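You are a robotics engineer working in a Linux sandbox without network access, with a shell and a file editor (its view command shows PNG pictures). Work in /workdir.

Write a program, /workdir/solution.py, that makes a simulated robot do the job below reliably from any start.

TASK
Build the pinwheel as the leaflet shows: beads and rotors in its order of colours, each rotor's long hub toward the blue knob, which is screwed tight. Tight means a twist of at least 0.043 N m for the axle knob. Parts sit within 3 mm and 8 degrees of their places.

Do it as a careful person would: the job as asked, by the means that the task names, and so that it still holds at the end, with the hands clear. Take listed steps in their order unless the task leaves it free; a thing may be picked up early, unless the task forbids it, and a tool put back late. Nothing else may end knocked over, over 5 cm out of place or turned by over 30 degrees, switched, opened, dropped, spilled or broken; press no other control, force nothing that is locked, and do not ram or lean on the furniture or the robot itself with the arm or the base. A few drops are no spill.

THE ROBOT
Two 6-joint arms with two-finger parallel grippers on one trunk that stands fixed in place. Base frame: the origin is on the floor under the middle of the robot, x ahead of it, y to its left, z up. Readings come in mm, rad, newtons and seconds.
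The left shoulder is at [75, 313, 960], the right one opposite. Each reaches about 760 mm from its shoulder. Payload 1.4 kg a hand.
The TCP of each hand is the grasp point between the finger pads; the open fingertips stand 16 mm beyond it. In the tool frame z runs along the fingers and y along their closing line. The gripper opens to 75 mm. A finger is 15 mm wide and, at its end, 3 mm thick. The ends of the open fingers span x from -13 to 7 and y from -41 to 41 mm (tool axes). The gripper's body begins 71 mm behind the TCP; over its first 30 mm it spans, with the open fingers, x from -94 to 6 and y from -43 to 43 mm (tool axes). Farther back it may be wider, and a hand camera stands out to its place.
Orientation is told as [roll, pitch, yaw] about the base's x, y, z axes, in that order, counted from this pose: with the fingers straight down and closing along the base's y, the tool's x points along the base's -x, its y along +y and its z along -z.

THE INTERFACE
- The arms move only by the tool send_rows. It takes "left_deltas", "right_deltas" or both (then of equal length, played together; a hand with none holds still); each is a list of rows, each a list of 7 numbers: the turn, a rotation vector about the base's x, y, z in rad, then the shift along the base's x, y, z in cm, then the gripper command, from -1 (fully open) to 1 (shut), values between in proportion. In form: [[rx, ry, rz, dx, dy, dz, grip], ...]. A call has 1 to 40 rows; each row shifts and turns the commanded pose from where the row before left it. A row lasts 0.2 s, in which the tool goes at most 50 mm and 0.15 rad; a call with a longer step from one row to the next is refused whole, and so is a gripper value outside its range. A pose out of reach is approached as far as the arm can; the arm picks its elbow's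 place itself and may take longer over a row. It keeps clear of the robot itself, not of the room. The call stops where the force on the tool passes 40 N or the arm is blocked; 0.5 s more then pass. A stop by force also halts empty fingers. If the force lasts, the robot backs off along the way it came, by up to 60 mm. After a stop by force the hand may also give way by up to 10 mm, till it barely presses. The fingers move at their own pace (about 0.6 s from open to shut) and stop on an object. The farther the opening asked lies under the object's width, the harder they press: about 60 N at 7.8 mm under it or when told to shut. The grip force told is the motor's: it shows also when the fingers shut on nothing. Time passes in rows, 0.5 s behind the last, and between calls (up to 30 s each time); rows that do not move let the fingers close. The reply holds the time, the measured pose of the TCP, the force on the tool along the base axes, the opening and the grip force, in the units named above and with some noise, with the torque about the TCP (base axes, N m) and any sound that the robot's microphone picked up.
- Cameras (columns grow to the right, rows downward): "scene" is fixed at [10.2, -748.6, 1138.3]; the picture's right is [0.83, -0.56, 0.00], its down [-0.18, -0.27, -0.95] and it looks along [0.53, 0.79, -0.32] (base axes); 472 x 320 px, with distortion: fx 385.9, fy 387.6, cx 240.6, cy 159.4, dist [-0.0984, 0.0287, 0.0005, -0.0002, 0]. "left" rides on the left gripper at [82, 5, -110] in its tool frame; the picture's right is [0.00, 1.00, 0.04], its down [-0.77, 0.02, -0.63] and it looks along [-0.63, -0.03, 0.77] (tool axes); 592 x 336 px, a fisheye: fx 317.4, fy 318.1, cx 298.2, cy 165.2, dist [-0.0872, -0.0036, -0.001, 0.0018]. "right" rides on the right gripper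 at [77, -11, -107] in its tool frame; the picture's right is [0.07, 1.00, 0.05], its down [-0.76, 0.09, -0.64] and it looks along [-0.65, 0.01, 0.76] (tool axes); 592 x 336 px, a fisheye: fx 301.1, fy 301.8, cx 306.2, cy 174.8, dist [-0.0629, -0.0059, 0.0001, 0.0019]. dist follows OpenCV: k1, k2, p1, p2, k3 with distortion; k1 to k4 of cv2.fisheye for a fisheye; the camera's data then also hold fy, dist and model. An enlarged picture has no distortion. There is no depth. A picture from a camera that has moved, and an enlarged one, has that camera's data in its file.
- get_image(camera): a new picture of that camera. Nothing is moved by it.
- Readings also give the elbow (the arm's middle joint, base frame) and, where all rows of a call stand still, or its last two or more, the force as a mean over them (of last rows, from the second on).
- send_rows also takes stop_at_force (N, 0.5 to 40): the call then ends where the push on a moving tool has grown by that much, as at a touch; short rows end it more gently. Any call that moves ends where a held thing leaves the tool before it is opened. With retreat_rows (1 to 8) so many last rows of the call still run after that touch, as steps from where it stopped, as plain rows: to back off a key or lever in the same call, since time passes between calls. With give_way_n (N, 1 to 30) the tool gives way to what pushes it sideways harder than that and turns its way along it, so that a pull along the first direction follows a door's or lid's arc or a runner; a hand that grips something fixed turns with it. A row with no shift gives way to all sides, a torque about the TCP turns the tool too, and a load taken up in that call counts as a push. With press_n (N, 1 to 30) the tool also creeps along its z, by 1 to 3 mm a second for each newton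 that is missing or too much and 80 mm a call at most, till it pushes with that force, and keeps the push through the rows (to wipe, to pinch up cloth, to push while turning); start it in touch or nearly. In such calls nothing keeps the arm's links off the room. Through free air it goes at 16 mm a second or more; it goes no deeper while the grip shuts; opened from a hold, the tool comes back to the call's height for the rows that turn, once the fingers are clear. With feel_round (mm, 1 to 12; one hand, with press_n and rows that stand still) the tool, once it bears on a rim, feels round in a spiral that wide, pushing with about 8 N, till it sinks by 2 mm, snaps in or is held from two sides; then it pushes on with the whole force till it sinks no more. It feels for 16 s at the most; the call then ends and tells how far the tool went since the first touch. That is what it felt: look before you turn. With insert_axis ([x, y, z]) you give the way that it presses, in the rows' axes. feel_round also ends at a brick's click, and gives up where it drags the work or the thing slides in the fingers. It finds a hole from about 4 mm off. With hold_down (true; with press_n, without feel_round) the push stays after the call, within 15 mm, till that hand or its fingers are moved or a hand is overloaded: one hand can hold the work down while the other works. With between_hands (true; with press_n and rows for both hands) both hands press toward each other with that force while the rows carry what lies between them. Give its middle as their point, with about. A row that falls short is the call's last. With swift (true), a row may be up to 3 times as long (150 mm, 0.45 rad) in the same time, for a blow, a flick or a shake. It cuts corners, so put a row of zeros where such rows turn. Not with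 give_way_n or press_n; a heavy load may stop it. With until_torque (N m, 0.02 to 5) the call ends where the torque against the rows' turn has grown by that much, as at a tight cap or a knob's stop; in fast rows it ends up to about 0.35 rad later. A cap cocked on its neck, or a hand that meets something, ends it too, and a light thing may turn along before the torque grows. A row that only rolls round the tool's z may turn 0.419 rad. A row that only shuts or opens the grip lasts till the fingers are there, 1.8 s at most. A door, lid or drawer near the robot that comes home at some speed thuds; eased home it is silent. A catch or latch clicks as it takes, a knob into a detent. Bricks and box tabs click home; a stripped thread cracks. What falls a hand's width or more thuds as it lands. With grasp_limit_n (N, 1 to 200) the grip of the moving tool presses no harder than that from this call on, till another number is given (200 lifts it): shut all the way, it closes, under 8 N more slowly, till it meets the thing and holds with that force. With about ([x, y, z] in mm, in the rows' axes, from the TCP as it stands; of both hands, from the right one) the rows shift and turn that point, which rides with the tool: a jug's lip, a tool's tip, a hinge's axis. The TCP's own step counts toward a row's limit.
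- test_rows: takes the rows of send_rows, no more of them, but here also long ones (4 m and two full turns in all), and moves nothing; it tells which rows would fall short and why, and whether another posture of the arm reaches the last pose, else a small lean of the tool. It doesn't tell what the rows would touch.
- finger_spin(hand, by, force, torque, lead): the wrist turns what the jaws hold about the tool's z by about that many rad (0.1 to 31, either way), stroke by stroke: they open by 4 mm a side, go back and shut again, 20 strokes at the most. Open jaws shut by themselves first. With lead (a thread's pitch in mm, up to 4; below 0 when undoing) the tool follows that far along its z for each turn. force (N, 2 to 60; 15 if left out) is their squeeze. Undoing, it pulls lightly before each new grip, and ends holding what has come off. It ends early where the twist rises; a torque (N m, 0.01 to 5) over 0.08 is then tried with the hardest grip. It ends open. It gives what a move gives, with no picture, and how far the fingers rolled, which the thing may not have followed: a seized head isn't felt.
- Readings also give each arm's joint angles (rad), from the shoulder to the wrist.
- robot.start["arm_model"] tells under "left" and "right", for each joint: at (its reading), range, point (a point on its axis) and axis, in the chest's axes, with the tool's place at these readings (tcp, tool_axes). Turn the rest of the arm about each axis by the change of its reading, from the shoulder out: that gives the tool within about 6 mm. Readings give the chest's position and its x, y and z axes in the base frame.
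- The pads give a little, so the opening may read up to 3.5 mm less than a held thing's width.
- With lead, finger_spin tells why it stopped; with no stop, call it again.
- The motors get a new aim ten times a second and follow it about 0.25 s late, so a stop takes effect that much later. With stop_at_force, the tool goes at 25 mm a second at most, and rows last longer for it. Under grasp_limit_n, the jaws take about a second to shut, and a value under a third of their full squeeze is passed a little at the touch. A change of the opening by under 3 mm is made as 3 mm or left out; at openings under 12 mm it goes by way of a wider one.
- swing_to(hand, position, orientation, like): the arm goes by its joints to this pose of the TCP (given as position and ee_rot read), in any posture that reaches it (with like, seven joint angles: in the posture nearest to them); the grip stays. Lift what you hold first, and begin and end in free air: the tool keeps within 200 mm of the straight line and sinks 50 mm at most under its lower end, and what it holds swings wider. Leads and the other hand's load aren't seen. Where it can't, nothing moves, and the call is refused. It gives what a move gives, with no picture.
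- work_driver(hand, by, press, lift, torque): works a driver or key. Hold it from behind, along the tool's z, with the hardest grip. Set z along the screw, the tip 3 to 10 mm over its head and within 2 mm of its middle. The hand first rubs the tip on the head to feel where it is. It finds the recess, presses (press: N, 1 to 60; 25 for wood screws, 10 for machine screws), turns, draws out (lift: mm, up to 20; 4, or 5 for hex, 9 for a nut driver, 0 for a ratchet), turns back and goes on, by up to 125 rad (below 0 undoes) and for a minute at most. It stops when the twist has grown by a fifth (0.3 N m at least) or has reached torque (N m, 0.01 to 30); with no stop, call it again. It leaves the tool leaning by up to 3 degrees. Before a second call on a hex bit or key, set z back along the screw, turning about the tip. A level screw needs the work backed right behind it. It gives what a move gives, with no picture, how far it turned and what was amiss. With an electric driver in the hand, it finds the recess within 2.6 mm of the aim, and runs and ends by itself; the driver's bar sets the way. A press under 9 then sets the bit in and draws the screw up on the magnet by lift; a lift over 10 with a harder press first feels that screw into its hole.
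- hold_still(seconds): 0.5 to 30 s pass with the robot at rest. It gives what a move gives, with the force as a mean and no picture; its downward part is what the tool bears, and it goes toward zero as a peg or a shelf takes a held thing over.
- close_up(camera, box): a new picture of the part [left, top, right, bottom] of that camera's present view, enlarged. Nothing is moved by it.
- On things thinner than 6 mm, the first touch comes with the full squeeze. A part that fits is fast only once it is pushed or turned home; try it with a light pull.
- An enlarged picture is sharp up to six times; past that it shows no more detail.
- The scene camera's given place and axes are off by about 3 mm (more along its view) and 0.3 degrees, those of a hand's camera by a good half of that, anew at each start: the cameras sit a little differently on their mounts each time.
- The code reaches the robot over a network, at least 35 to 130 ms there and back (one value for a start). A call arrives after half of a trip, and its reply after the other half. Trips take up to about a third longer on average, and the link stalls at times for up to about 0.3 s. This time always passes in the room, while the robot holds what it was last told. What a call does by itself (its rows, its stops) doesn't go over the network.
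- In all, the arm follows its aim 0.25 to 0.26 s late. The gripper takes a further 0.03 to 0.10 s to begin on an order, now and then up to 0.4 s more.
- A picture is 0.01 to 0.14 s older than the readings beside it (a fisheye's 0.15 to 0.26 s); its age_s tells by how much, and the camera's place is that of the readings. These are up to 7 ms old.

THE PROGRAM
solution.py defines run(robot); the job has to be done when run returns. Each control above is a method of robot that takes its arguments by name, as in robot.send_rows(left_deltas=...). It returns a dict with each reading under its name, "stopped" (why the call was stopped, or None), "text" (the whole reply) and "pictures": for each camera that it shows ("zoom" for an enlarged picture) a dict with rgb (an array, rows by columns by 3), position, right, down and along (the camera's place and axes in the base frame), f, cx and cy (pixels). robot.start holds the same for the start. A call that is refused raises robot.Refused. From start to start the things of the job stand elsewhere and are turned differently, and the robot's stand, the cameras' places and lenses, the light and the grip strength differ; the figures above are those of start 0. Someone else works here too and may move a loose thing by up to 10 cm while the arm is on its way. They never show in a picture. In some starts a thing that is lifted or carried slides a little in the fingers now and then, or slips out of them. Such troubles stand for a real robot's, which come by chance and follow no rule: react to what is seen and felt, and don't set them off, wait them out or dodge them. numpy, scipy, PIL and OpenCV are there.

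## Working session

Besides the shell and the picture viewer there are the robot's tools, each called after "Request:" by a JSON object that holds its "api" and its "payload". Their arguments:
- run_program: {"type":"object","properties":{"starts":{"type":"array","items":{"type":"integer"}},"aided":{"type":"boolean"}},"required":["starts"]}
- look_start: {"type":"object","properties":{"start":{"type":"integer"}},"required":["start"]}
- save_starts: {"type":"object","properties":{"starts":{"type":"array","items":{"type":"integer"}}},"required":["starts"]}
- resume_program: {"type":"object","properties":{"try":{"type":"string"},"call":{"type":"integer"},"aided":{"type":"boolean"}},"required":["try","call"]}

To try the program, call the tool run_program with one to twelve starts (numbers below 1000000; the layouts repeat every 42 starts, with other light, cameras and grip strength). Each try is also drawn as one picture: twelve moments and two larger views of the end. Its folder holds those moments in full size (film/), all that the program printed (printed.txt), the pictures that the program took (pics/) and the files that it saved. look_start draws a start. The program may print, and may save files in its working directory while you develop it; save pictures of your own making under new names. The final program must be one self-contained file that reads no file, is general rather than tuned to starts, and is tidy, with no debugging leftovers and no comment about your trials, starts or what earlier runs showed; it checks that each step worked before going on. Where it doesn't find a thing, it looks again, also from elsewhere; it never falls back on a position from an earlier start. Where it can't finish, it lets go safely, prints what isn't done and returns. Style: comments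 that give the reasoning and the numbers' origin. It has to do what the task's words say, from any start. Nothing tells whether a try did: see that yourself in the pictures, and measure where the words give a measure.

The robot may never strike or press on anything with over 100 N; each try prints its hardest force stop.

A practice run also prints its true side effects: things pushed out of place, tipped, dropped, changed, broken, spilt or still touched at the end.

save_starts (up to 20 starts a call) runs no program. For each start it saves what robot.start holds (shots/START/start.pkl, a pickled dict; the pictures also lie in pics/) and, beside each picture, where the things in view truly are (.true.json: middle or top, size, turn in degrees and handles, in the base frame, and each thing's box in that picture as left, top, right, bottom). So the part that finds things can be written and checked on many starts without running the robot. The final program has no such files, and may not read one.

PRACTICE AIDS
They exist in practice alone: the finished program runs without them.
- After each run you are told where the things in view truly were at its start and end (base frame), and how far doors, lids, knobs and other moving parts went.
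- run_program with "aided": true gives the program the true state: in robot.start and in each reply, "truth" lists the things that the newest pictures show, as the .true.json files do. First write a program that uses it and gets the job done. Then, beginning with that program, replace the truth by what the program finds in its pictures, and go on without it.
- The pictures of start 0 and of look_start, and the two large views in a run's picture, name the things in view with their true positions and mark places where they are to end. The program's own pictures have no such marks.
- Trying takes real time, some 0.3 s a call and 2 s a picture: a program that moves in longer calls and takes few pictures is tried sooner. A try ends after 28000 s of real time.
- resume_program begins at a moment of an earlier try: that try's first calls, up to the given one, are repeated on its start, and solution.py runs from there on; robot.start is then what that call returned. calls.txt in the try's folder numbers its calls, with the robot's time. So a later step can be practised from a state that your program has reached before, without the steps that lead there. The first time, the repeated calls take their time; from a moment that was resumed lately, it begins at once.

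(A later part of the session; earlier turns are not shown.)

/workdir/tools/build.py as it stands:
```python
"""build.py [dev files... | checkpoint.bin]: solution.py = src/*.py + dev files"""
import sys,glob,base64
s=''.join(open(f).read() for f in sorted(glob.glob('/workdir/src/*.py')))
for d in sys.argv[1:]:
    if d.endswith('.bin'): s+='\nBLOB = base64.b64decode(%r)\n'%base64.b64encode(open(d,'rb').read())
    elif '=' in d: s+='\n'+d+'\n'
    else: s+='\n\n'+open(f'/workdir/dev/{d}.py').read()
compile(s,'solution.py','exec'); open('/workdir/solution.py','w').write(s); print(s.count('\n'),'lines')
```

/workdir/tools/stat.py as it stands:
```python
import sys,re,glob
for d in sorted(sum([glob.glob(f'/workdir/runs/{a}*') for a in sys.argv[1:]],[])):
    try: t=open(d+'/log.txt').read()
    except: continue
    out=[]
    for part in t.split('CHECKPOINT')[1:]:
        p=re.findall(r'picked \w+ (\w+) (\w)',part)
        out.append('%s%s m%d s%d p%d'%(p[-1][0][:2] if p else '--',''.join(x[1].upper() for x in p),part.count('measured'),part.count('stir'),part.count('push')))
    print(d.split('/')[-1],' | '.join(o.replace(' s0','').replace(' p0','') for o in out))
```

Request:
{"api": "run_program", "payload": {"starts": [378,380,383,384,385,386,387,390,352,353,354,355]}}

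```text
start 378: the program ran to its end; ended at 1771 s after 728 calls; force stops 0; side effects: none; picture: runs/063_start378/film.png
truly, at the start (base frame, mm): pinwheel foot middle [577.0, -6.0, 760.0], turned -73.0 degrees; square stick middle [519.0, 155.0, 761.0], turned 106.0 degrees; axle block middle [531.0, 223.0, 763.0], turned -85.0 degrees; pinwheel rotor middle [563.0, -191.0, 763.0], turned 127.0 degrees; large bead middle [682.0, 378.0, 759.0], turned 26.0 degrees; pinwheel rotor middle [450.0, -318.0, 763.0], turned 27.0 degrees; large bead middle [543.0, 331.0, 764.0], turned 100.0 degrees; pinwheel rotor middle [414.0, -187.0, 763.0], turned 144.0 degrees; large bead middle [535.0, 425.0, 759.0], turned -146.0 degrees; axle spacer middle [489.0, 265.0, 754.0], turned 93.0 degrees; axle spacer middle [415.0, 263.0, 754.0], turned 145.0 degrees; axle knob middle [570.0, -360.0, 757.0], turned -179.0 degrees; rotor tray middle [518.0, -262.0, 752.0], turned -84.0 degrees; stick parts tray middle [523.0, 246.0, 754.0], turned -85.0 degrees
truly, at the end (base frame, mm): pinwheel foot middle [577.0, -6.0, 760.0], turned -73.0 degrees; square stick middle [576.0, -8.0, 844.0], turned -163.0 degrees; axle block middle [525.0, -24.0, 932.0], turned -73.0 degrees; pinwheel rotor middle [541.0, -20.0, 935.0], turned 149.0 degrees; large bead middle [576.0, -8.0, 849.0], turned -28.0 degrees; pinwheel rotor middle [516.0, -27.0, 933.0], turned -75.0 degrees; large bead middle [577.0, -7.0, 820.0], turned -29.0 degrees; pinwheel rotor middle [492.0, -34.0, 932.0], turned -69.0 degrees; large bead middle [577.0, -7.0, 790.0], turned 168.0 degrees; axle spacer middle [476.0, -39.0, 931.0], turned 103.0 degrees; axle knob middle [465.0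, -42.0, 931.0], turned -74.0 degrees; rotor tray middle [518.0, -261.0, 752.0], turned -84.0 degrees; stick parts tray middle [523.0, 246.0, 754.0], turned -85.0 degrees
[727 1762] SAID The pinwheel is built and its knob is tight.

start 380: the program ran to its end; ended at 1907 s after 778 calls; force stops 0; side effects: none; picture: runs/063_start380/film.png
truly, at the start (base frame, mm): pinwheel foot middle [418.0, -98.0, 752.0], turned 151.0 degrees; square stick middle [402.0, 34.0, 754.0], turned 81.0 degrees; axle block middle [374.0, 96.0, 756.0], turned 68.0 degrees; pinwheel rotor middle [504.0, -305.0, 754.0], turned 44.0 degrees; large bead middle [537.0, 183.0, 751.0], turned 170.0 degrees; pinwheel rotor middle [365.0, -461.0, 754.0], turned 108.0 degrees; large bead middle [355.0, 309.0, 751.0], turned 109.0 degrees; pinwheel rotor middle [346.0, -308.0, 754.0], turned -138.0 degrees; large bead middle [285.0, 235.0, 756.0], turned -42.0 degrees; axle spacer middle [232.0, 99.0, 741.0], turned 117.0 degrees; axle spacer middle [264.0, 37.0, 746.0], turned 103.0 degrees; axle knob middle [612.0, -459.0, 743.0], turned -86.0 degrees; stick parts tray middle [380.0, 136.0, 746.0], turned -85.0 degrees; rotor tray middle [440.0, -369.0, 744.0], turned -89.0 degrees; pinwheel leaflet middle [710.0, -37.0, 869.0], turned -83.0 degrees
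truly, at the end (base frame, mm): pinwheel foot middle [418.0, -98.0, 752.0], turned 151.0 degrees; square stick middle [418.0, -100.0, 835.0], turned -119.0 degrees; axle block middle [393.0, -147.0, 921.0], turned -29.0 degrees; pinwheel rotor middle [401.0, -133.0, 924.0], turned 148.0 degrees; large bead middle [418.0, -100.0, 839.0], turned 111.0 degrees; pinwheel rotor middle [389.0, -155.0, 923.0], turned 155.0 degrees; large bead middle [418.0, -99.0, 811.0], turned 150.0 degrees; pinwheel rotor middle [377.0, -176.0, 921.0], turned -31.0 degrees; large bead middle [418.0, -99.0, 782.0], turned -76.0 degrees; axle spacer middle [369.0, -191.0, 920.0], turned 151.0 degrees; axle knob middle [363.0, -201.0, 920.0], turned 143.0 degrees; rotor tray middle [440.0, -369.0, 744.0], turned -89.0 degrees; stick parts tray middle [381.0, 136.0, 746.0], turned -85.0 degrees
[777 1899] SAID The pinwheel is built and its knob is tight.

start 383: the program ran to its end; ended at 1769 s after 743 calls; force stops 0; side effects: none; picture: runs/063_start383/film.png
truly, at the start (base frame, mm): pinwheel foot middle [485.0, 85.0, 751.0], turned -21.0 degrees; square stick middle [477.0, 258.0, 753.0], turned -81.0 degrees; axle block middle [477.0, 310.0, 755.0], turned -80.0 degrees; pinwheel rotor middle [562.0, -120.0, 754.0], turned -2.0 degrees; large bead middle [542.0, 414.0, 755.0], turned -31.0 degrees; pinwheel rotor middle [446.0, -262.0, 754.0], turned -19.0 degrees; large bead middle [348.0, 496.0, 750.0], turned 144.0 degrees; pinwheel rotor middle [414.0, -131.0, 754.0], turned -108.0 degrees; large bead middle [428.0, 506.0, 750.0], turned 77.0 degrees; axle spacer middle [384.0, 347.0, 745.0], turned -131.0 degrees; axle spacer middle [395.0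, 279.0, 745.0], turned -43.0 degrees; axle knob middle [745.0, -259.0, 743.0], turned -21.0 degrees; stick parts tray middle [465.0, 333.0, 746.0], turned -80.0 degrees; rotor tray middle [537.0, -202.0, 744.0], turned -76.0 degrees
truly, at the end (base frame, mm): pinwheel foot middle [484.0, 85.0, 751.0], turned -21.0 degrees; square stick middle [484.0, 83.0, 833.0], turned 69.0 degrees; axle block middle [466.0, 34.0, 918.0], turned -21.0 degrees; pinwheel rotor middle [472.0, 49.0, 921.0], turned 160.0 degrees; large bead middle [485.0, 83.0, 838.0], turned -64.0 degrees; pinwheel rotor middle [463.0, 26.0, 919.0], turned -18.0 degrees; large bead middle [484.0, 84.0, 809.0], turned 28.0 degrees; pinwheel rotor middle [455.0, 3.0, 918.0], turned -24.0 degrees; large bead middle [484.0, 85.0, 781.0], turned 19.0 degrees; axle spacer middle [449.0, -13.0, 917.0], turned 1.0 degrees; axle knob middle [445.0, -23.0, 917.0], turned -7.0 degrees; stick parts tray middle [466.0, 333.0, 746.0], turned -80.0 degrees; rotor tray middle [537.0, -202.0, 744.0], turned -76.0 degrees
[475 1043] SAID the fingers missed the white rotor; starting that step afresh
[742 1762] SAID The pinwheel is built and its knob is tight.

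start 384: the program ran to its end; ended at 1874 s after 792 calls; force stops 0; side effects: none; picture: runs/063_start384/film.png
truly, at the start (base frame, mm): pinwheel foot middle [553.0, -158.0, 747.0], turned -84.0 degrees; square stick middle [528.0, 5.0, 747.0], turned 97.0 degrees; axle block middle [505.0, 89.0, 751.0], turned -66.0 degrees; pinwheel rotor middle [515.0, -352.0, 749.0], turned 35.0 degrees; large bead middle [690.0, 176.0, 746.0], turned -150.0 degrees; pinwheel rotor middle [385.0, -504.0, 749.0], turned -55.0 degrees; large bead middle [552.0, 285.0, 746.0], turned -25.0 degrees; pinwheel rotor middle [373.0, -317.0, 749.0], turned 144.0 degrees; large bead middle [421.0, 297.0, 746.0], turned 3.0 degrees; axle spacer middle [503.0, 37.0, 741.0], turned 50.0 degrees; axle spacer middle [373.0, 98.0, 736.0], turned 180.0 degrees; axle knob middle [570.0, -444.0, 743.0], turned -75.0 degrees; rotor tray middle [464.0, -415.0, 739.0], turned -92.0 degrees; stick parts tray middle [519.0, 107.0, 742.0], turned -93.0 degrees
truly, at the end (base frame, mm): pinwheel foot middle [549.0, -158.0, 747.0], turned -84.0 degrees; square stick middle [548.0, -159.0, 830.0], turned 96.0 degrees; axle block middle [495.0, -166.0, 916.0], turned -84.0 degrees; pinwheel rotor middle [511.0, -164.0, 919.0], turned 93.0 degrees; large bead middle [547.0, -159.0, 835.0], turned -129.0 degrees; pinwheel rotor middle [486.0, -167.0, 918.0], turned -81.0 degrees; large bead middle [548.0, -159.0, 806.0], turned -48.0 degrees; pinwheel rotor middle [461.0, -169.0, 917.0], turned -81.0 degrees; large bead middle [548.0, -159.0, 777.0], turned -31.0 degrees; axle spacer middle [527.0, -162.0, 920.0], turned 94.0 degrees; axle spacer middle [444.0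, -171.0, 916.0], turned 115.0 degrees; axle knob middle [433.0, -172.0, 916.0], turned 128.0 degrees; rotor tray middle [464.0, -415.0, 739.0], turned -92.0 degrees; stick parts tray middle [519.0, 107.0, 742.0], turned -93.0 degrees
[791 1866] SAID The pinwheel is built and its knob is tight.

start 385: the program ran to its end; ended at 1912 s after 788 calls; force stops 0; side effects: none; picture: runs/063_start385/film.png
truly, at the start (base frame, mm): pinwheel foot middle [587.0, -46.0, 756.0], turned -60.0 degrees; square stick middle [462.0, 116.0, 757.0], turned 88.0 degrees; axle block middle [464.0, 168.0, 762.0], turned -81.0 degrees; pinwheel rotor middle [586.0, -267.0, 758.0], turned 19.0 degrees; large bead middle [601.0, 277.0, 755.0], turned 150.0 degrees; pinwheel rotor middle [459.0, -364.0, 758.0], turned 104.0 degrees; large bead middle [433.0, 272.0, 761.0], turned 114.0 degrees; pinwheel rotor middle [447.0, -234.0, 758.0], turned -113.0 degrees; large bead middle [298.0, 187.0, 755.0], turned 136.0 degrees; axle spacer middle [316.0, 118.0, 745.0], turned -30.0 degrees; axle spacer middle [350.0, 114.0, 751.0], turned 31.0 degrees; axle knob middle [650.0, -360.0, 753.0], turned -129.0 degrees; stick parts tray middle [454.0, 191.0, 752.0], turned -81.0 degrees; rotor tray middle [540.0, -310.0, 749.0], turned -91.0 degrees
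truly, at the end (base frame, mm): pinwheel foot middle [587.0, -46.0, 756.0], turned -60.0 degrees; square stick middle [586.0, -47.0, 837.0], turned 120.0 degrees; axle block middle [542.0, -73.0, 921.0], turned -60.0 degrees; pinwheel rotor middle [556.0, -65.0, 925.0], turned -60.0 degrees; large bead middle [586.0, -48.0, 842.0], turned 79.0 degrees; pinwheel rotor middle [535.0, -78.0, 923.0], turned 73.0 degrees; large bead middle [587.0, -47.0, 814.0], turned 126.0 degrees; pinwheel rotor middle [513.0, -90.0, 922.0], turned -63.0 degrees; large bead middle [587.0, -46.0, 785.0], turned 92.0 degrees; axle spacer middle [499.0, -98.0, 921.0], turned 103.0 degrees; axle knob middle [489.0, -104.0, 921.0], turned 171.0 degrees; rotor tray middle [540.0, -310.0, 749.0], turned -91.0 degrees; stick parts tray middle [454.0, 191.0, 752.0], turned -81.0 degrees
truly, parts that move: brown carton back bottom flap turns from 90 (shut) to 0 (open) degrees: 0 at the start, 0 to 0 on the way, 0 at the end; brown carton right bottom flap turns from 90 (shut) to 0 (open) degrees: -0 at the start, -0 to -0 on the way, -0 at the end
[787 1903] SAID The pinwheel is built and its knob is tight.

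start 386: the program ran to its end; ended at 1727 s after 734 calls; force stops 0; side effects: none; picture: runs/063_start386/film.png
truly, at the start (base frame, mm): pinwheel foot middle [571.0, -159.0, 758.0], turned -23.0 degrees; square stick middle [462.0, -7.0, 759.0], turned 79.0 degrees; axle block middle [479.0, 72.0, 763.0], turned -92.0 degrees; pinwheel rotor middle [479.0, -412.0, 760.0], turned -60.0 degrees; large bead middle [575.0, 130.0, 763.0], turned -14.0 degrees; pinwheel rotor middle [317.0, -511.0, 760.0], turned 8.0 degrees; large bead middle [510.0, 266.0, 757.0], turned 1.0 degrees; pinwheel rotor middle [358.0, -378.0, 760.0], turned 160.0 degrees; large bead middle [449.0, 280.0, 757.0], turned 55.0 degrees; axle spacer middle [372.0, 46.0, 752.0], turned -123.0 degrees; axle spacer middle [404.0, 171.0, 752.0], turned 37.0 degrees; axle knob middle [506.0, -560.0, 754.0], turned -66.0 degrees; rotor tray middle [418.0, -443.0, 749.0], turned -103.0 degrees; stick parts tray middle [473.0, 97.0, 753.0], turned -92.0 degrees
truly, at the end (base frame, mm): pinwheel foot middle [571.0, -159.0, 758.0], turned -23.0 degrees; square stick middle [569.0, -159.0, 844.0], turned 67.0 degrees; axle block middle [518.0, -138.0, 933.0], turned -113.0 degrees; pinwheel rotor middle [534.0, -145.0, 936.0], turned -114.0 degrees; large bead middle [569.0, -159.0, 849.0], turned -66.0 degrees; pinwheel rotor middle [510.0, -135.0, 935.0], turned -111.0 degrees; large bead middle [569.0, -159.0, 819.0], turned 69.0 degrees; pinwheel rotor middle [486.0, -125.0, 933.0], turned 49.0 degrees; large bead middle [570.0, -159.0, 789.0], turned -47.0 degrees; axle spacer middle [470.0, -118.0, 932.0], turned 49.0 degrees; axle spacer middle [550.0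, -152.0, 937.0], turned -117.0 degrees; axle knob middle [460.0, -113.0, 932.0], turned -120.0 degrees; rotor tray middle [418.0, -443.0, 749.0], turned -103.0 degrees; stick parts tray middle [473.0, 97.0, 753.0], turned -92.0 degrees
[733 1721] SAID The pinwheel is built and its knob is tight.

start 387: the program ran to its end; ended at 1908 s after 829 calls; force stops 0; side effects: none; picture: runs/063_start387/film.png
truly, at the start (base frame, mm): pinwheel foot middle [560.0, -10.0, 756.0], turned -159.0 degrees; square stick middle [448.0, 166.0, 758.0], turned -96.0 degrees; axle block middle [424.0, 236.0, 760.0], turned -103.0 degrees; pinwheel rotor middle [506.0, -226.0, 758.0], turned 169.0 degrees; large bead middle [520.0, 288.0, 760.0], turned -46.0 degrees; pinwheel rotor middle [400.0, -365.0, 758.0], turned 51.0 degrees; large bead middle [453.0, 340.0, 760.0], turned -61.0 degrees; pinwheel rotor middle [371.0, -236.0, 758.0], turned 64.0 degrees; large bead middle [419.0, 430.0, 755.0], turned -176.0 degrees; axle spacer middle [354.0, 305.0, 750.0], turned -11.0 degrees; axle spacer middle [323.0, 210.0, 750.0], turned 165.0 degrees; axle knob middle [522.0, -345.0, 752.0], turned -135.0 degrees; rotor tray middle [463.0, -279.0, 748.0], turned -77.0 degrees; stick parts tray middle [431.0, 252.0, 750.0], turned -88.0 degrees
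truly, at the end (base frame, mm): pinwheel foot middle [560.0, -10.0, 756.0], turned -159.0 degrees; square stick middle [559.0, -11.0, 842.0], turned -69.0 degrees; axle block middle [509.0, -32.0, 931.0], turned -69.0 degrees; pinwheel rotor middle [524.0, -26.0, 934.0], turned 112.0 degrees; large bead middle [559.0, -12.0, 847.0], turned -68.0 degrees; pinwheel rotor middle [500.0, -36.0, 933.0], turned -85.0 degrees; large bead middle [560.0, -11.0, 817.0], turned 172.0 degrees; pinwheel rotor middle [476.0, -45.0, 931.0], turned 109.0 degrees; large bead middle [561.0, -11.0, 787.0], turned 155.0 degrees; axle spacer middle [460.0, -51.0, 930.0], turned 107.0 degrees; axle knob middle [449.0, -55.0, 930.0], turned -71.0 degrees; rotor tray middle [463.0, -279.0, 748.0], turned -77.0 degrees; stick parts tray middle [431.0, 250.0, 750.0], turned -88.0 degrees
truly, parts that move: brown carton back bottom flap turns from 90 (shut) to 0 (open) degrees: 0 at the start, 0 to 0 on the way, 0 at the end; brown carton right bottom flap turns from 90 (shut) to 0 (open) degrees: -0 at the start, -0 to -0 on the way, -0 at the end
[828 1900] SAID The pinwheel is built and its knob is tight.

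start 390: the program ran to its end; ended at 1727 s after 726 calls; force stops 0; side effects: none; picture: runs/063_start390/film.png
truly, at the start (base frame, mm): pinwheel foot middle [379.0, -117.0, 753.0], turned 127.0 degrees; square stick middle [407.0, 47.0, 755.0], turned 95.0 degrees; axle block middle [393.0, 108.0, 758.0], turned 94.0 degrees; pinwheel rotor middle [427.0, -400.0, 755.0], turned -137.0 degrees; large bead middle [324.0, 201.0, 757.0], turned 158.0 degrees; pinwheel rotor middle [297.0, -462.0, 755.0], turned 66.0 degrees; large bead middle [249.0, 265.0, 752.0], turned 75.0 degrees; pinwheel rotor middle [301.0, -302.0, 755.0], turned -29.0 degrees; large bead middle [487.0, 150.0, 757.0], turned 48.0 degrees; axle spacer middle [370.0, 194.0, 747.0], turned -43.0 degrees; axle spacer middle [304.0, 114.0, 747.0], turned 119.0 degrees; axle knob middle [520.0, -536.0, 744.0], turned -148.0 degrees; stick parts tray middle [400.0, 125.0, 747.0], turned -92.0 degrees; rotor tray middle [360.0, -403.0, 745.0], turned -97.0 degrees; pinwheel leaflet middle [664.0, -142.0, 870.0], turned -90.0 degrees
truly, at the end (base frame, mm): pinwheel foot middle [379.0, -116.0, 753.0], turned 127.0 degrees; square stick middle [377.0, -116.0, 835.0], turned -143.0 degrees; axle block middle [345.0, -74.0, 921.0], turned -143.0 degrees; pinwheel rotor middle [355.0, -87.0, 924.0], turned -140.0 degrees; large bead middle [377.0, -116.0, 840.0], turned 167.0 degrees; pinwheel rotor middle [340.0, -68.0, 923.0], turned 35.0 degrees; large bead middle [378.0, -116.0, 811.0], turned 112.0 degrees; pinwheel rotor middle [325.0, -48.0, 921.0], turned -139.0 degrees; large bead middle [378.0, -116.0, 782.0], turned -25.0 degrees; axle spacer middle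 [315.0, -34.0, 920.0], turned 37.0 degrees; axle spacer middle [365.0, -101.0, 925.0], turned 34.0 degrees; axle knob middle [308.0, -24.0, 920.0], turned -141.0 degrees; rotor tray middle [360.0, -403.0, 745.0], turned -97.0 degrees; stick parts tray middle [402.0, 128.0, 747.0], turned -91.0 degrees
[725 1721] SAID The pinwheel is built and its knob is tight.

start 352: the program ran to its end; ended at 1731 s after 728 calls; force stops 0; side effects: none; picture: runs/063_start352/film.png
truly, at the start (base frame, mm): pinwheel foot middle [478.0, 0.0, 751.0], turned 163.0 degrees; square stick middle [461.0, 167.0, 754.0], turned 111.0 degrees; axle block middle [444.0, 216.0, 757.0], turned -72.0 degrees; pinwheel rotor middle [522.0, -209.0, 753.0], turned -111.0 degrees; large bead middle [590.0, 351.0, 750.0], turned -14.0 degrees; pinwheel rotor middle [410.0, -386.0, 753.0], turned 94.0 degrees; large bead middle [444.0, 321.0, 756.0], turned -102.0 degrees; pinwheel rotor middle [397.0, -188.0, 753.0], turned -117.0 degrees; large bead middle [441.0, 407.0, 750.0], turned -178.0 degrees; axle spacer middle [430.0, 241.0, 746.0], turned 135.0 degrees; axle spacer middle [303.0, 165.0, 740.0], turned -87.0 degrees; axle knob middle [612.0, -370.0, 748.0], turned 168.0 degrees; stick parts tray middle [431.0, 236.0, 747.0], turned -72.0 degrees; rotor tray middle [484.0, -294.0, 743.0], turned -84.0 degrees
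truly, at the end (base frame, mm): pinwheel foot middle [478.0, 0.0, 751.0], turned 163.0 degrees; square stick middle [478.0, -1.0, 833.0], turned 163.0 degrees; axle block middle [463.0, -51.0, 918.0], turned -17.0 degrees; pinwheel rotor middle [468.0, -35.0, 921.0], turned -19.0 degrees; large bead middle [479.0, -1.0, 838.0], turned 28.0 degrees; pinwheel rotor middle [461.0, -59.0, 920.0], turned -36.0 degrees; large bead middle [479.0, 0.0, 809.0], turned -54.0 degrees; pinwheel rotor middle [453.0, -83.0, 919.0], turned -19.0 degrees; large bead middle [478.0, 0.0, 781.0], turned -153.0 degrees; axle spacer middle [473.0, -19.0, 922.0], turned -16.0 degrees; axle spacer middle [448.0, -100.0, 918.0], turned 161.0 degrees; axle knob middle [445.0, -110.0, 918.0], turned -19.0 degrees; stick parts tray middle [431.0, 235.0, 747.0], turned -72.0 degrees; rotor tray middle [484.0, -294.0, 743.0], turned -84.0 degrees
[727 1725] SAID The pinwheel is built and its knob is tight.

start 353: the program ran to its end; ended at 1824 s after 728 calls; force stops 0; side effects: none; picture: runs/063_start353/film.png
truly, at the start (base frame, mm): pinwheel foot middle [503.0, 67.0, 750.0], turned 95.0 degrees; square stick middle [492.0, 257.0, 754.0], turned 106.0 degrees; axle block middle [454.0, 331.0, 757.0], turned 89.0 degrees; pinwheel rotor middle [588.0, -119.0, 752.0], turned -44.0 degrees; large bead middle [557.0, 394.0, 754.0], turned 171.0 degrees; pinwheel rotor middle [480.0, -238.0, 752.0], turned 156.0 degrees; large bead middle [371.0, 512.0, 749.0], turned 28.0 degrees; pinwheel rotor middle [468.0, -94.0, 752.0], turned -122.0 degrees; large bead middle [304.0, 503.0, 749.0], turned -24.0 degrees; axle spacer middle [392.0, 293.0, 745.0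], turned 18.0 degrees; axle spacer middle [360.0, 327.0, 745.0], turned -140.0 degrees; axle knob middle [678.0, -240.0, 746.0], turned -133.0 degrees; stick parts tray middle [460.0, 355.0, 746.0], turned -75.0 degrees; rotor tray middle [556.0, -150.0, 742.0], turned -79.0 degrees
truly, at the end (base frame, mm): pinwheel foot middle [502.0, 67.0, 750.0], turned 95.0 degrees; axle block middle [507.0, 14.0, 916.0], turned 5.0 degrees; pinwheel rotor middle [505.0, 31.0, 919.0], turned -175.0 degrees; large bead middle [503.0, 66.0, 836.0], turned -177.0 degrees; pinwheel rotor middle [508.0, 6.0, 918.0], turned 6.0 degrees; large bead middle [503.0, 67.0, 808.0], turned -41.0 degrees; pinwheel rotor middle [510.0, -19.0, 917.0], turned 3.0 degrees; large bead middle [503.0, 67.0, 779.0], turned -18.0 degrees; axle spacer middle [511.0, -36.0, 916.0], turned -180.0 degrees; axle knob middle [512.0, -47.0, 916.0], turned 176.0 degrees; stick parts tray middle [460.0, 355.0, 746.0], turned -75.0 degrees; rotor tray middle [556.0, -150.0, 742.0], turned -79.0 degrees
[727 1819] SAID The pinwheel is built and its knob is tight.

start 354: the program ran to its end; ended at 1680 s after 734 calls; force stops 0; side effects: none; picture: runs/063_start354/film.png
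truly, at the start (base frame, mm): pinwheel foot middle [512.0, 55.0, 753.0], turned 167.0 degrees; square stick middle [460.0, 211.0, 756.0], turned 100.0 degrees; axle block middle [473.0, 275.0, 758.0], turned -80.0 degrees; pinwheel rotor middle [577.0, -155.0, 755.0], turned -80.0 degrees; large bead middle [614.0, 417.0, 752.0], turned 161.0 degrees; pinwheel rotor middle [484.0, -306.0, 755.0], turned 112.0 degrees; large bead middle [387.0, 462.0, 752.0], turned 55.0 degrees; pinwheel rotor middle [441.0, -160.0, 755.0], turned -6.0 degrees; large bead middle [391.0, 390.0, 757.0], turned 41.0 degrees; axle spacer middle [325.0, 201.0, 742.0], turned -51.0 degrees; axle spacer middle [392.0, 243.0, 747.0], turned -135.0 degrees; axle knob middle [659.0, -250.0, 750.0], turned 133.0 degrees; stick parts tray middle [462.0, 298.0, 748.0], turned -80.0 degrees; rotor tray middle [552.0, -216.0, 746.0], turned -80.0 degrees
truly, at the end (base frame, mm): pinwheel foot middle [513.0, 55.0, 753.0], turned 166.0 degrees; square stick middle [513.0, 53.0, 833.0], turned 166.0 degrees; axle block middle [501.0, 4.0, 916.0], turned -14.0 degrees; pinwheel rotor middle [505.0, 19.0, 919.0], turned -30.0 degrees; large bead middle [513.0, 53.0, 837.0], turned 166.0 degrees; pinwheel rotor middle [499.0, -5.0, 917.0], turned -132.0 degrees; large bead middle [513.0, 54.0, 810.0], turned 76.0 degrees; pinwheel rotor middle [493.0, -28.0, 916.0], turned 169.0 degrees; large bead middle [513.0, 55.0, 782.0], turned 77.0 degrees; axle spacer middle [489.0, -44.0, 915.0], turned 150.0 degrees; axle spacer middle [509.0, 35.0, 920.0], turned 170.0 degrees; axle knob middle [487.0, -54.0, 915.0], turned 163.0 degrees; stick parts tray middle [462.0, 298.0, 748.0], turned -80.0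 degrees; rotor tray middle [552.0, -216.0, 746.0], turned -80.0 degrees
[184  413] SAID the green bead isn't where it was; starting that step afresh
[733 1674] SAID The pinwheel is built and its knob is tight.

start 355: the program ran to its end; ended at 1666 s after 686 calls; force stops 0; side effects: none; picture: runs/063_start355/film.png
truly, at the start (base frame, mm): pinwheel foot middle [461.0, 12.0, 762.0], turned -25.0 degrees; square stick middle [425.0, 148.0, 764.0], turned 83.0 degrees; axle block middle [438.0, 208.0, 766.0], turned -97.0 degrees; pinwheel rotor middle [479.0, -245.0, 764.0], turned -148.0 degrees; large bead middle [516.0, 270.0, 766.0], turned 177.0 degrees; pinwheel rotor middle [353.0, -379.0, 764.0], turned -145.0 degrees; large bead middle [438.0, 411.0, 761.0], turned -38.0 degrees; pinwheel rotor middle [308.0, -277.0, 765.0], turned -68.0 degrees; large bead middle [315.0, 415.0, 761.0], turned 137.0 degrees; axle spacer middle [358.0, 231.0, 756.0], turned 66.0 degrees; axle spacer middle [341.0, 203.0, 756.0], turned 65.0 degrees; axle knob middle [430.0, -424.0, 758.0], turned 139.0 degrees; stick parts tray middle [435.0, 232.0, 757.0], turned -97.0 degrees; rotor tray middle [410.0, -304.0, 754.0], turned -91.0 degrees
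truly, at the end (base frame, mm): pinwheel foot middle [461.0, 12.0, 762.0], turned -25.0 degrees; axle block middle [438.0, -37.0, 931.0], turned -25.0 degrees; pinwheel rotor middle [445.0, -23.0, 934.0], turned 153.0 degrees; large bead middle [461.0, 10.0, 850.0], turned -173.0 degrees; pinwheel rotor middle [434.0, -45.0, 933.0], turned 152.0 degrees; large bead middle [461.0, 11.0, 821.0], turned -100.0 degrees; pinwheel rotor middle [424.0, -68.0, 931.0], turned -25.0 degrees; large bead middle [461.0, 11.0, 792.0], turned 29.0 degrees; axle spacer middle [416.0, -83.0, 930.0], turned -25.0 degrees; axle knob middle [411.0, -93.0, 930.0], turned 133.0 degrees; rotor tray middle [410.0, -304.0, 754.0], turned -91.0 degrees; stick parts tray middle [436.0, 230.0, 757.0], turned -96.0 degrees
[224  513] SAID the white bead isn't where it was; starting that step afresh
[685 1661] SAID The pinwheel is built and its knob is tight.
```

```bash
cd /workdir && ls runs | tail -3 && python tools/build.py && python -m pyflakes solution.py 2>&1 | head; grep -n "open(\|pickle\|imwrite\|truth\|BLOB" solution.py; head -30 solution.py; tail -18 solution.py; python tools/stat.py 063 2>&1 | tail -30 | cut -c1-220
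```

```text
063_start386
063_start387
063_start390
2337 lines
python3.13: No module named pyflakes
"""Builds the pinwheel that the leaflet shows.

The arms are soft and read their hands centimetres off, while the parts fit to half a millimetre.
So the work rests on the hand cameras and on fitting each part's known outline to their close-ups:

1. Both arms are calibrated by looking at the pinwheel's foot from many postures.
2. The table is surveyed, and the order of colours is read from the leaflet.
3. Stick, beads, axle block, spacer, rotors, spacer and knob are fitted in turn. One hand holds
   the part while the other one watches, and each part is looked at again once it is let go.
   A part that was moved, missed or lost is searched for, and its step starts afresh.
4. The knob is tried with a light pull, and turned until it withstands more than the twist asked for.

The file runs from the general to the particular: geometry, pictures, the things, the arms,
planning, calibration, picking, joining, finding, and last the job itself with run().
"""

import copy
import itertools
import time

import cv2
import numpy as np
from scipy import ndimage
from scipy.optimize import least_squares
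from scipy.spatial import ConvexHull
from scipy.spatial.distance import cdist
from scipy.spatial.transform import Rotation

X, Y, Z = np.eye(3)
DEG = np.pi / 180
            return
    raise Trouble("parts keep falling off")


def run(robot):
    room = Room(robot)
    try:
        build(room)
        print("The pinwheel is built and its knob is tight.")
    except Exception as trouble:    # whatever it is, the hands still have to come clear
        fitted = ", ".join(str(thing) for thing in room.built[1:]) or "nothing"
        print(f"The pinwheel isn't finished: {trouble}. Fitted so far: {fitted}; all other parts are still to be fitted.")
    try:
        if room.holder():
            set_down(room, room.holder())
        room.rest()
    except (Trouble, robot.Refused) as trouble:
        print(f"The hands couldn't be taken clear: {trouble}.")
063_start352 stL m1 s1 p1 | beL m1 | beL m1 | beL m1 | blLR m1 p1 | spLR m1 | roR m1 | roR m2 s2 | roR m1 | spR m1 | knR m1
063_start353 stL m1 p1 | beL m1 s1 | beL m1 | beL m1 | blL m1 p1 | spLR m1 | roR m1 | roR m1 | roR m1 | spR m1 | knR m1
063_start354 stL m1 s1 p1 | beL m1 | beL m1 | beL m1 | blLR m2 s1 p1 | spR m1 | roR m1 | roR m1 | roR m1 | spR m1 s1 | knRR m1
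063_start355 stL m1 p1 | beL m1 | beL m1 | beL m1 | blLR m1 p1 | spLR m1 | roR m1 | roR m1 | roR m1 | spR m1 | knR m1 s1
063_start378 stLL m1 p1 | beL m1 s1 | beL m1 | beL m1 | blLR m1 p1 | spLR m1 s1 | roR m1 | roR m1 | roR m1 | spLR m1 | knR m1 s1
063_start380 stR m1 p1 | beR m1 s1 | beL m1 s1 | beL m2 s1 | blR m1 p1 | spRR m1 | roR m1 | roR m1 | roR m1 | spR m1 | knR m1 s1
063_start383 stLL m1 p1 | beL m1 | beL m1 | beL m1 | blLR m1 p1 | spLR m1 | roR m2 s1 | roR m1 | roR m1 | spLR m1 | knRR m1 s1
063_start384 stLR m1 p1 | beLR m2 s1 | beLR m1 | beLR m1 | blR m1 p1 | spR m2 s1 | roR m1 | roR m1 | roR m1 | spR m1 | knR m1
063_start385 stL m1 p1 | beR m1 | beL m3 s2 | beL m1 | blLR m1 p1 | spLR m1 | roR m1 | roR m1 | roR m1 s1 | spR m1 s1 | knRR m1 s1
063_start386 stRR m1 p1 | beLR m1 | beLR m1 | beR m1 | blR m1 p1 | spL m1 | roRL m1 | roRL m1 | roRL m1 | spL m1 | knRL m1
063_start387 stL m2 s1 p1 | beL m2 s1 | beL m1 | beL m1 | blLR m1 p1 | spLR m1 s1 | roR m1 | roR m1 | roR m1 | spLR m1 | knR m1
063_start390 stR m1 s1 p1 | beL m1 | beL m1 | beR m1 | blRL m1 p1 | spL m1 | roRL m1 | roRL m1 | roRL m1 | spL m1 | knRL m1
```

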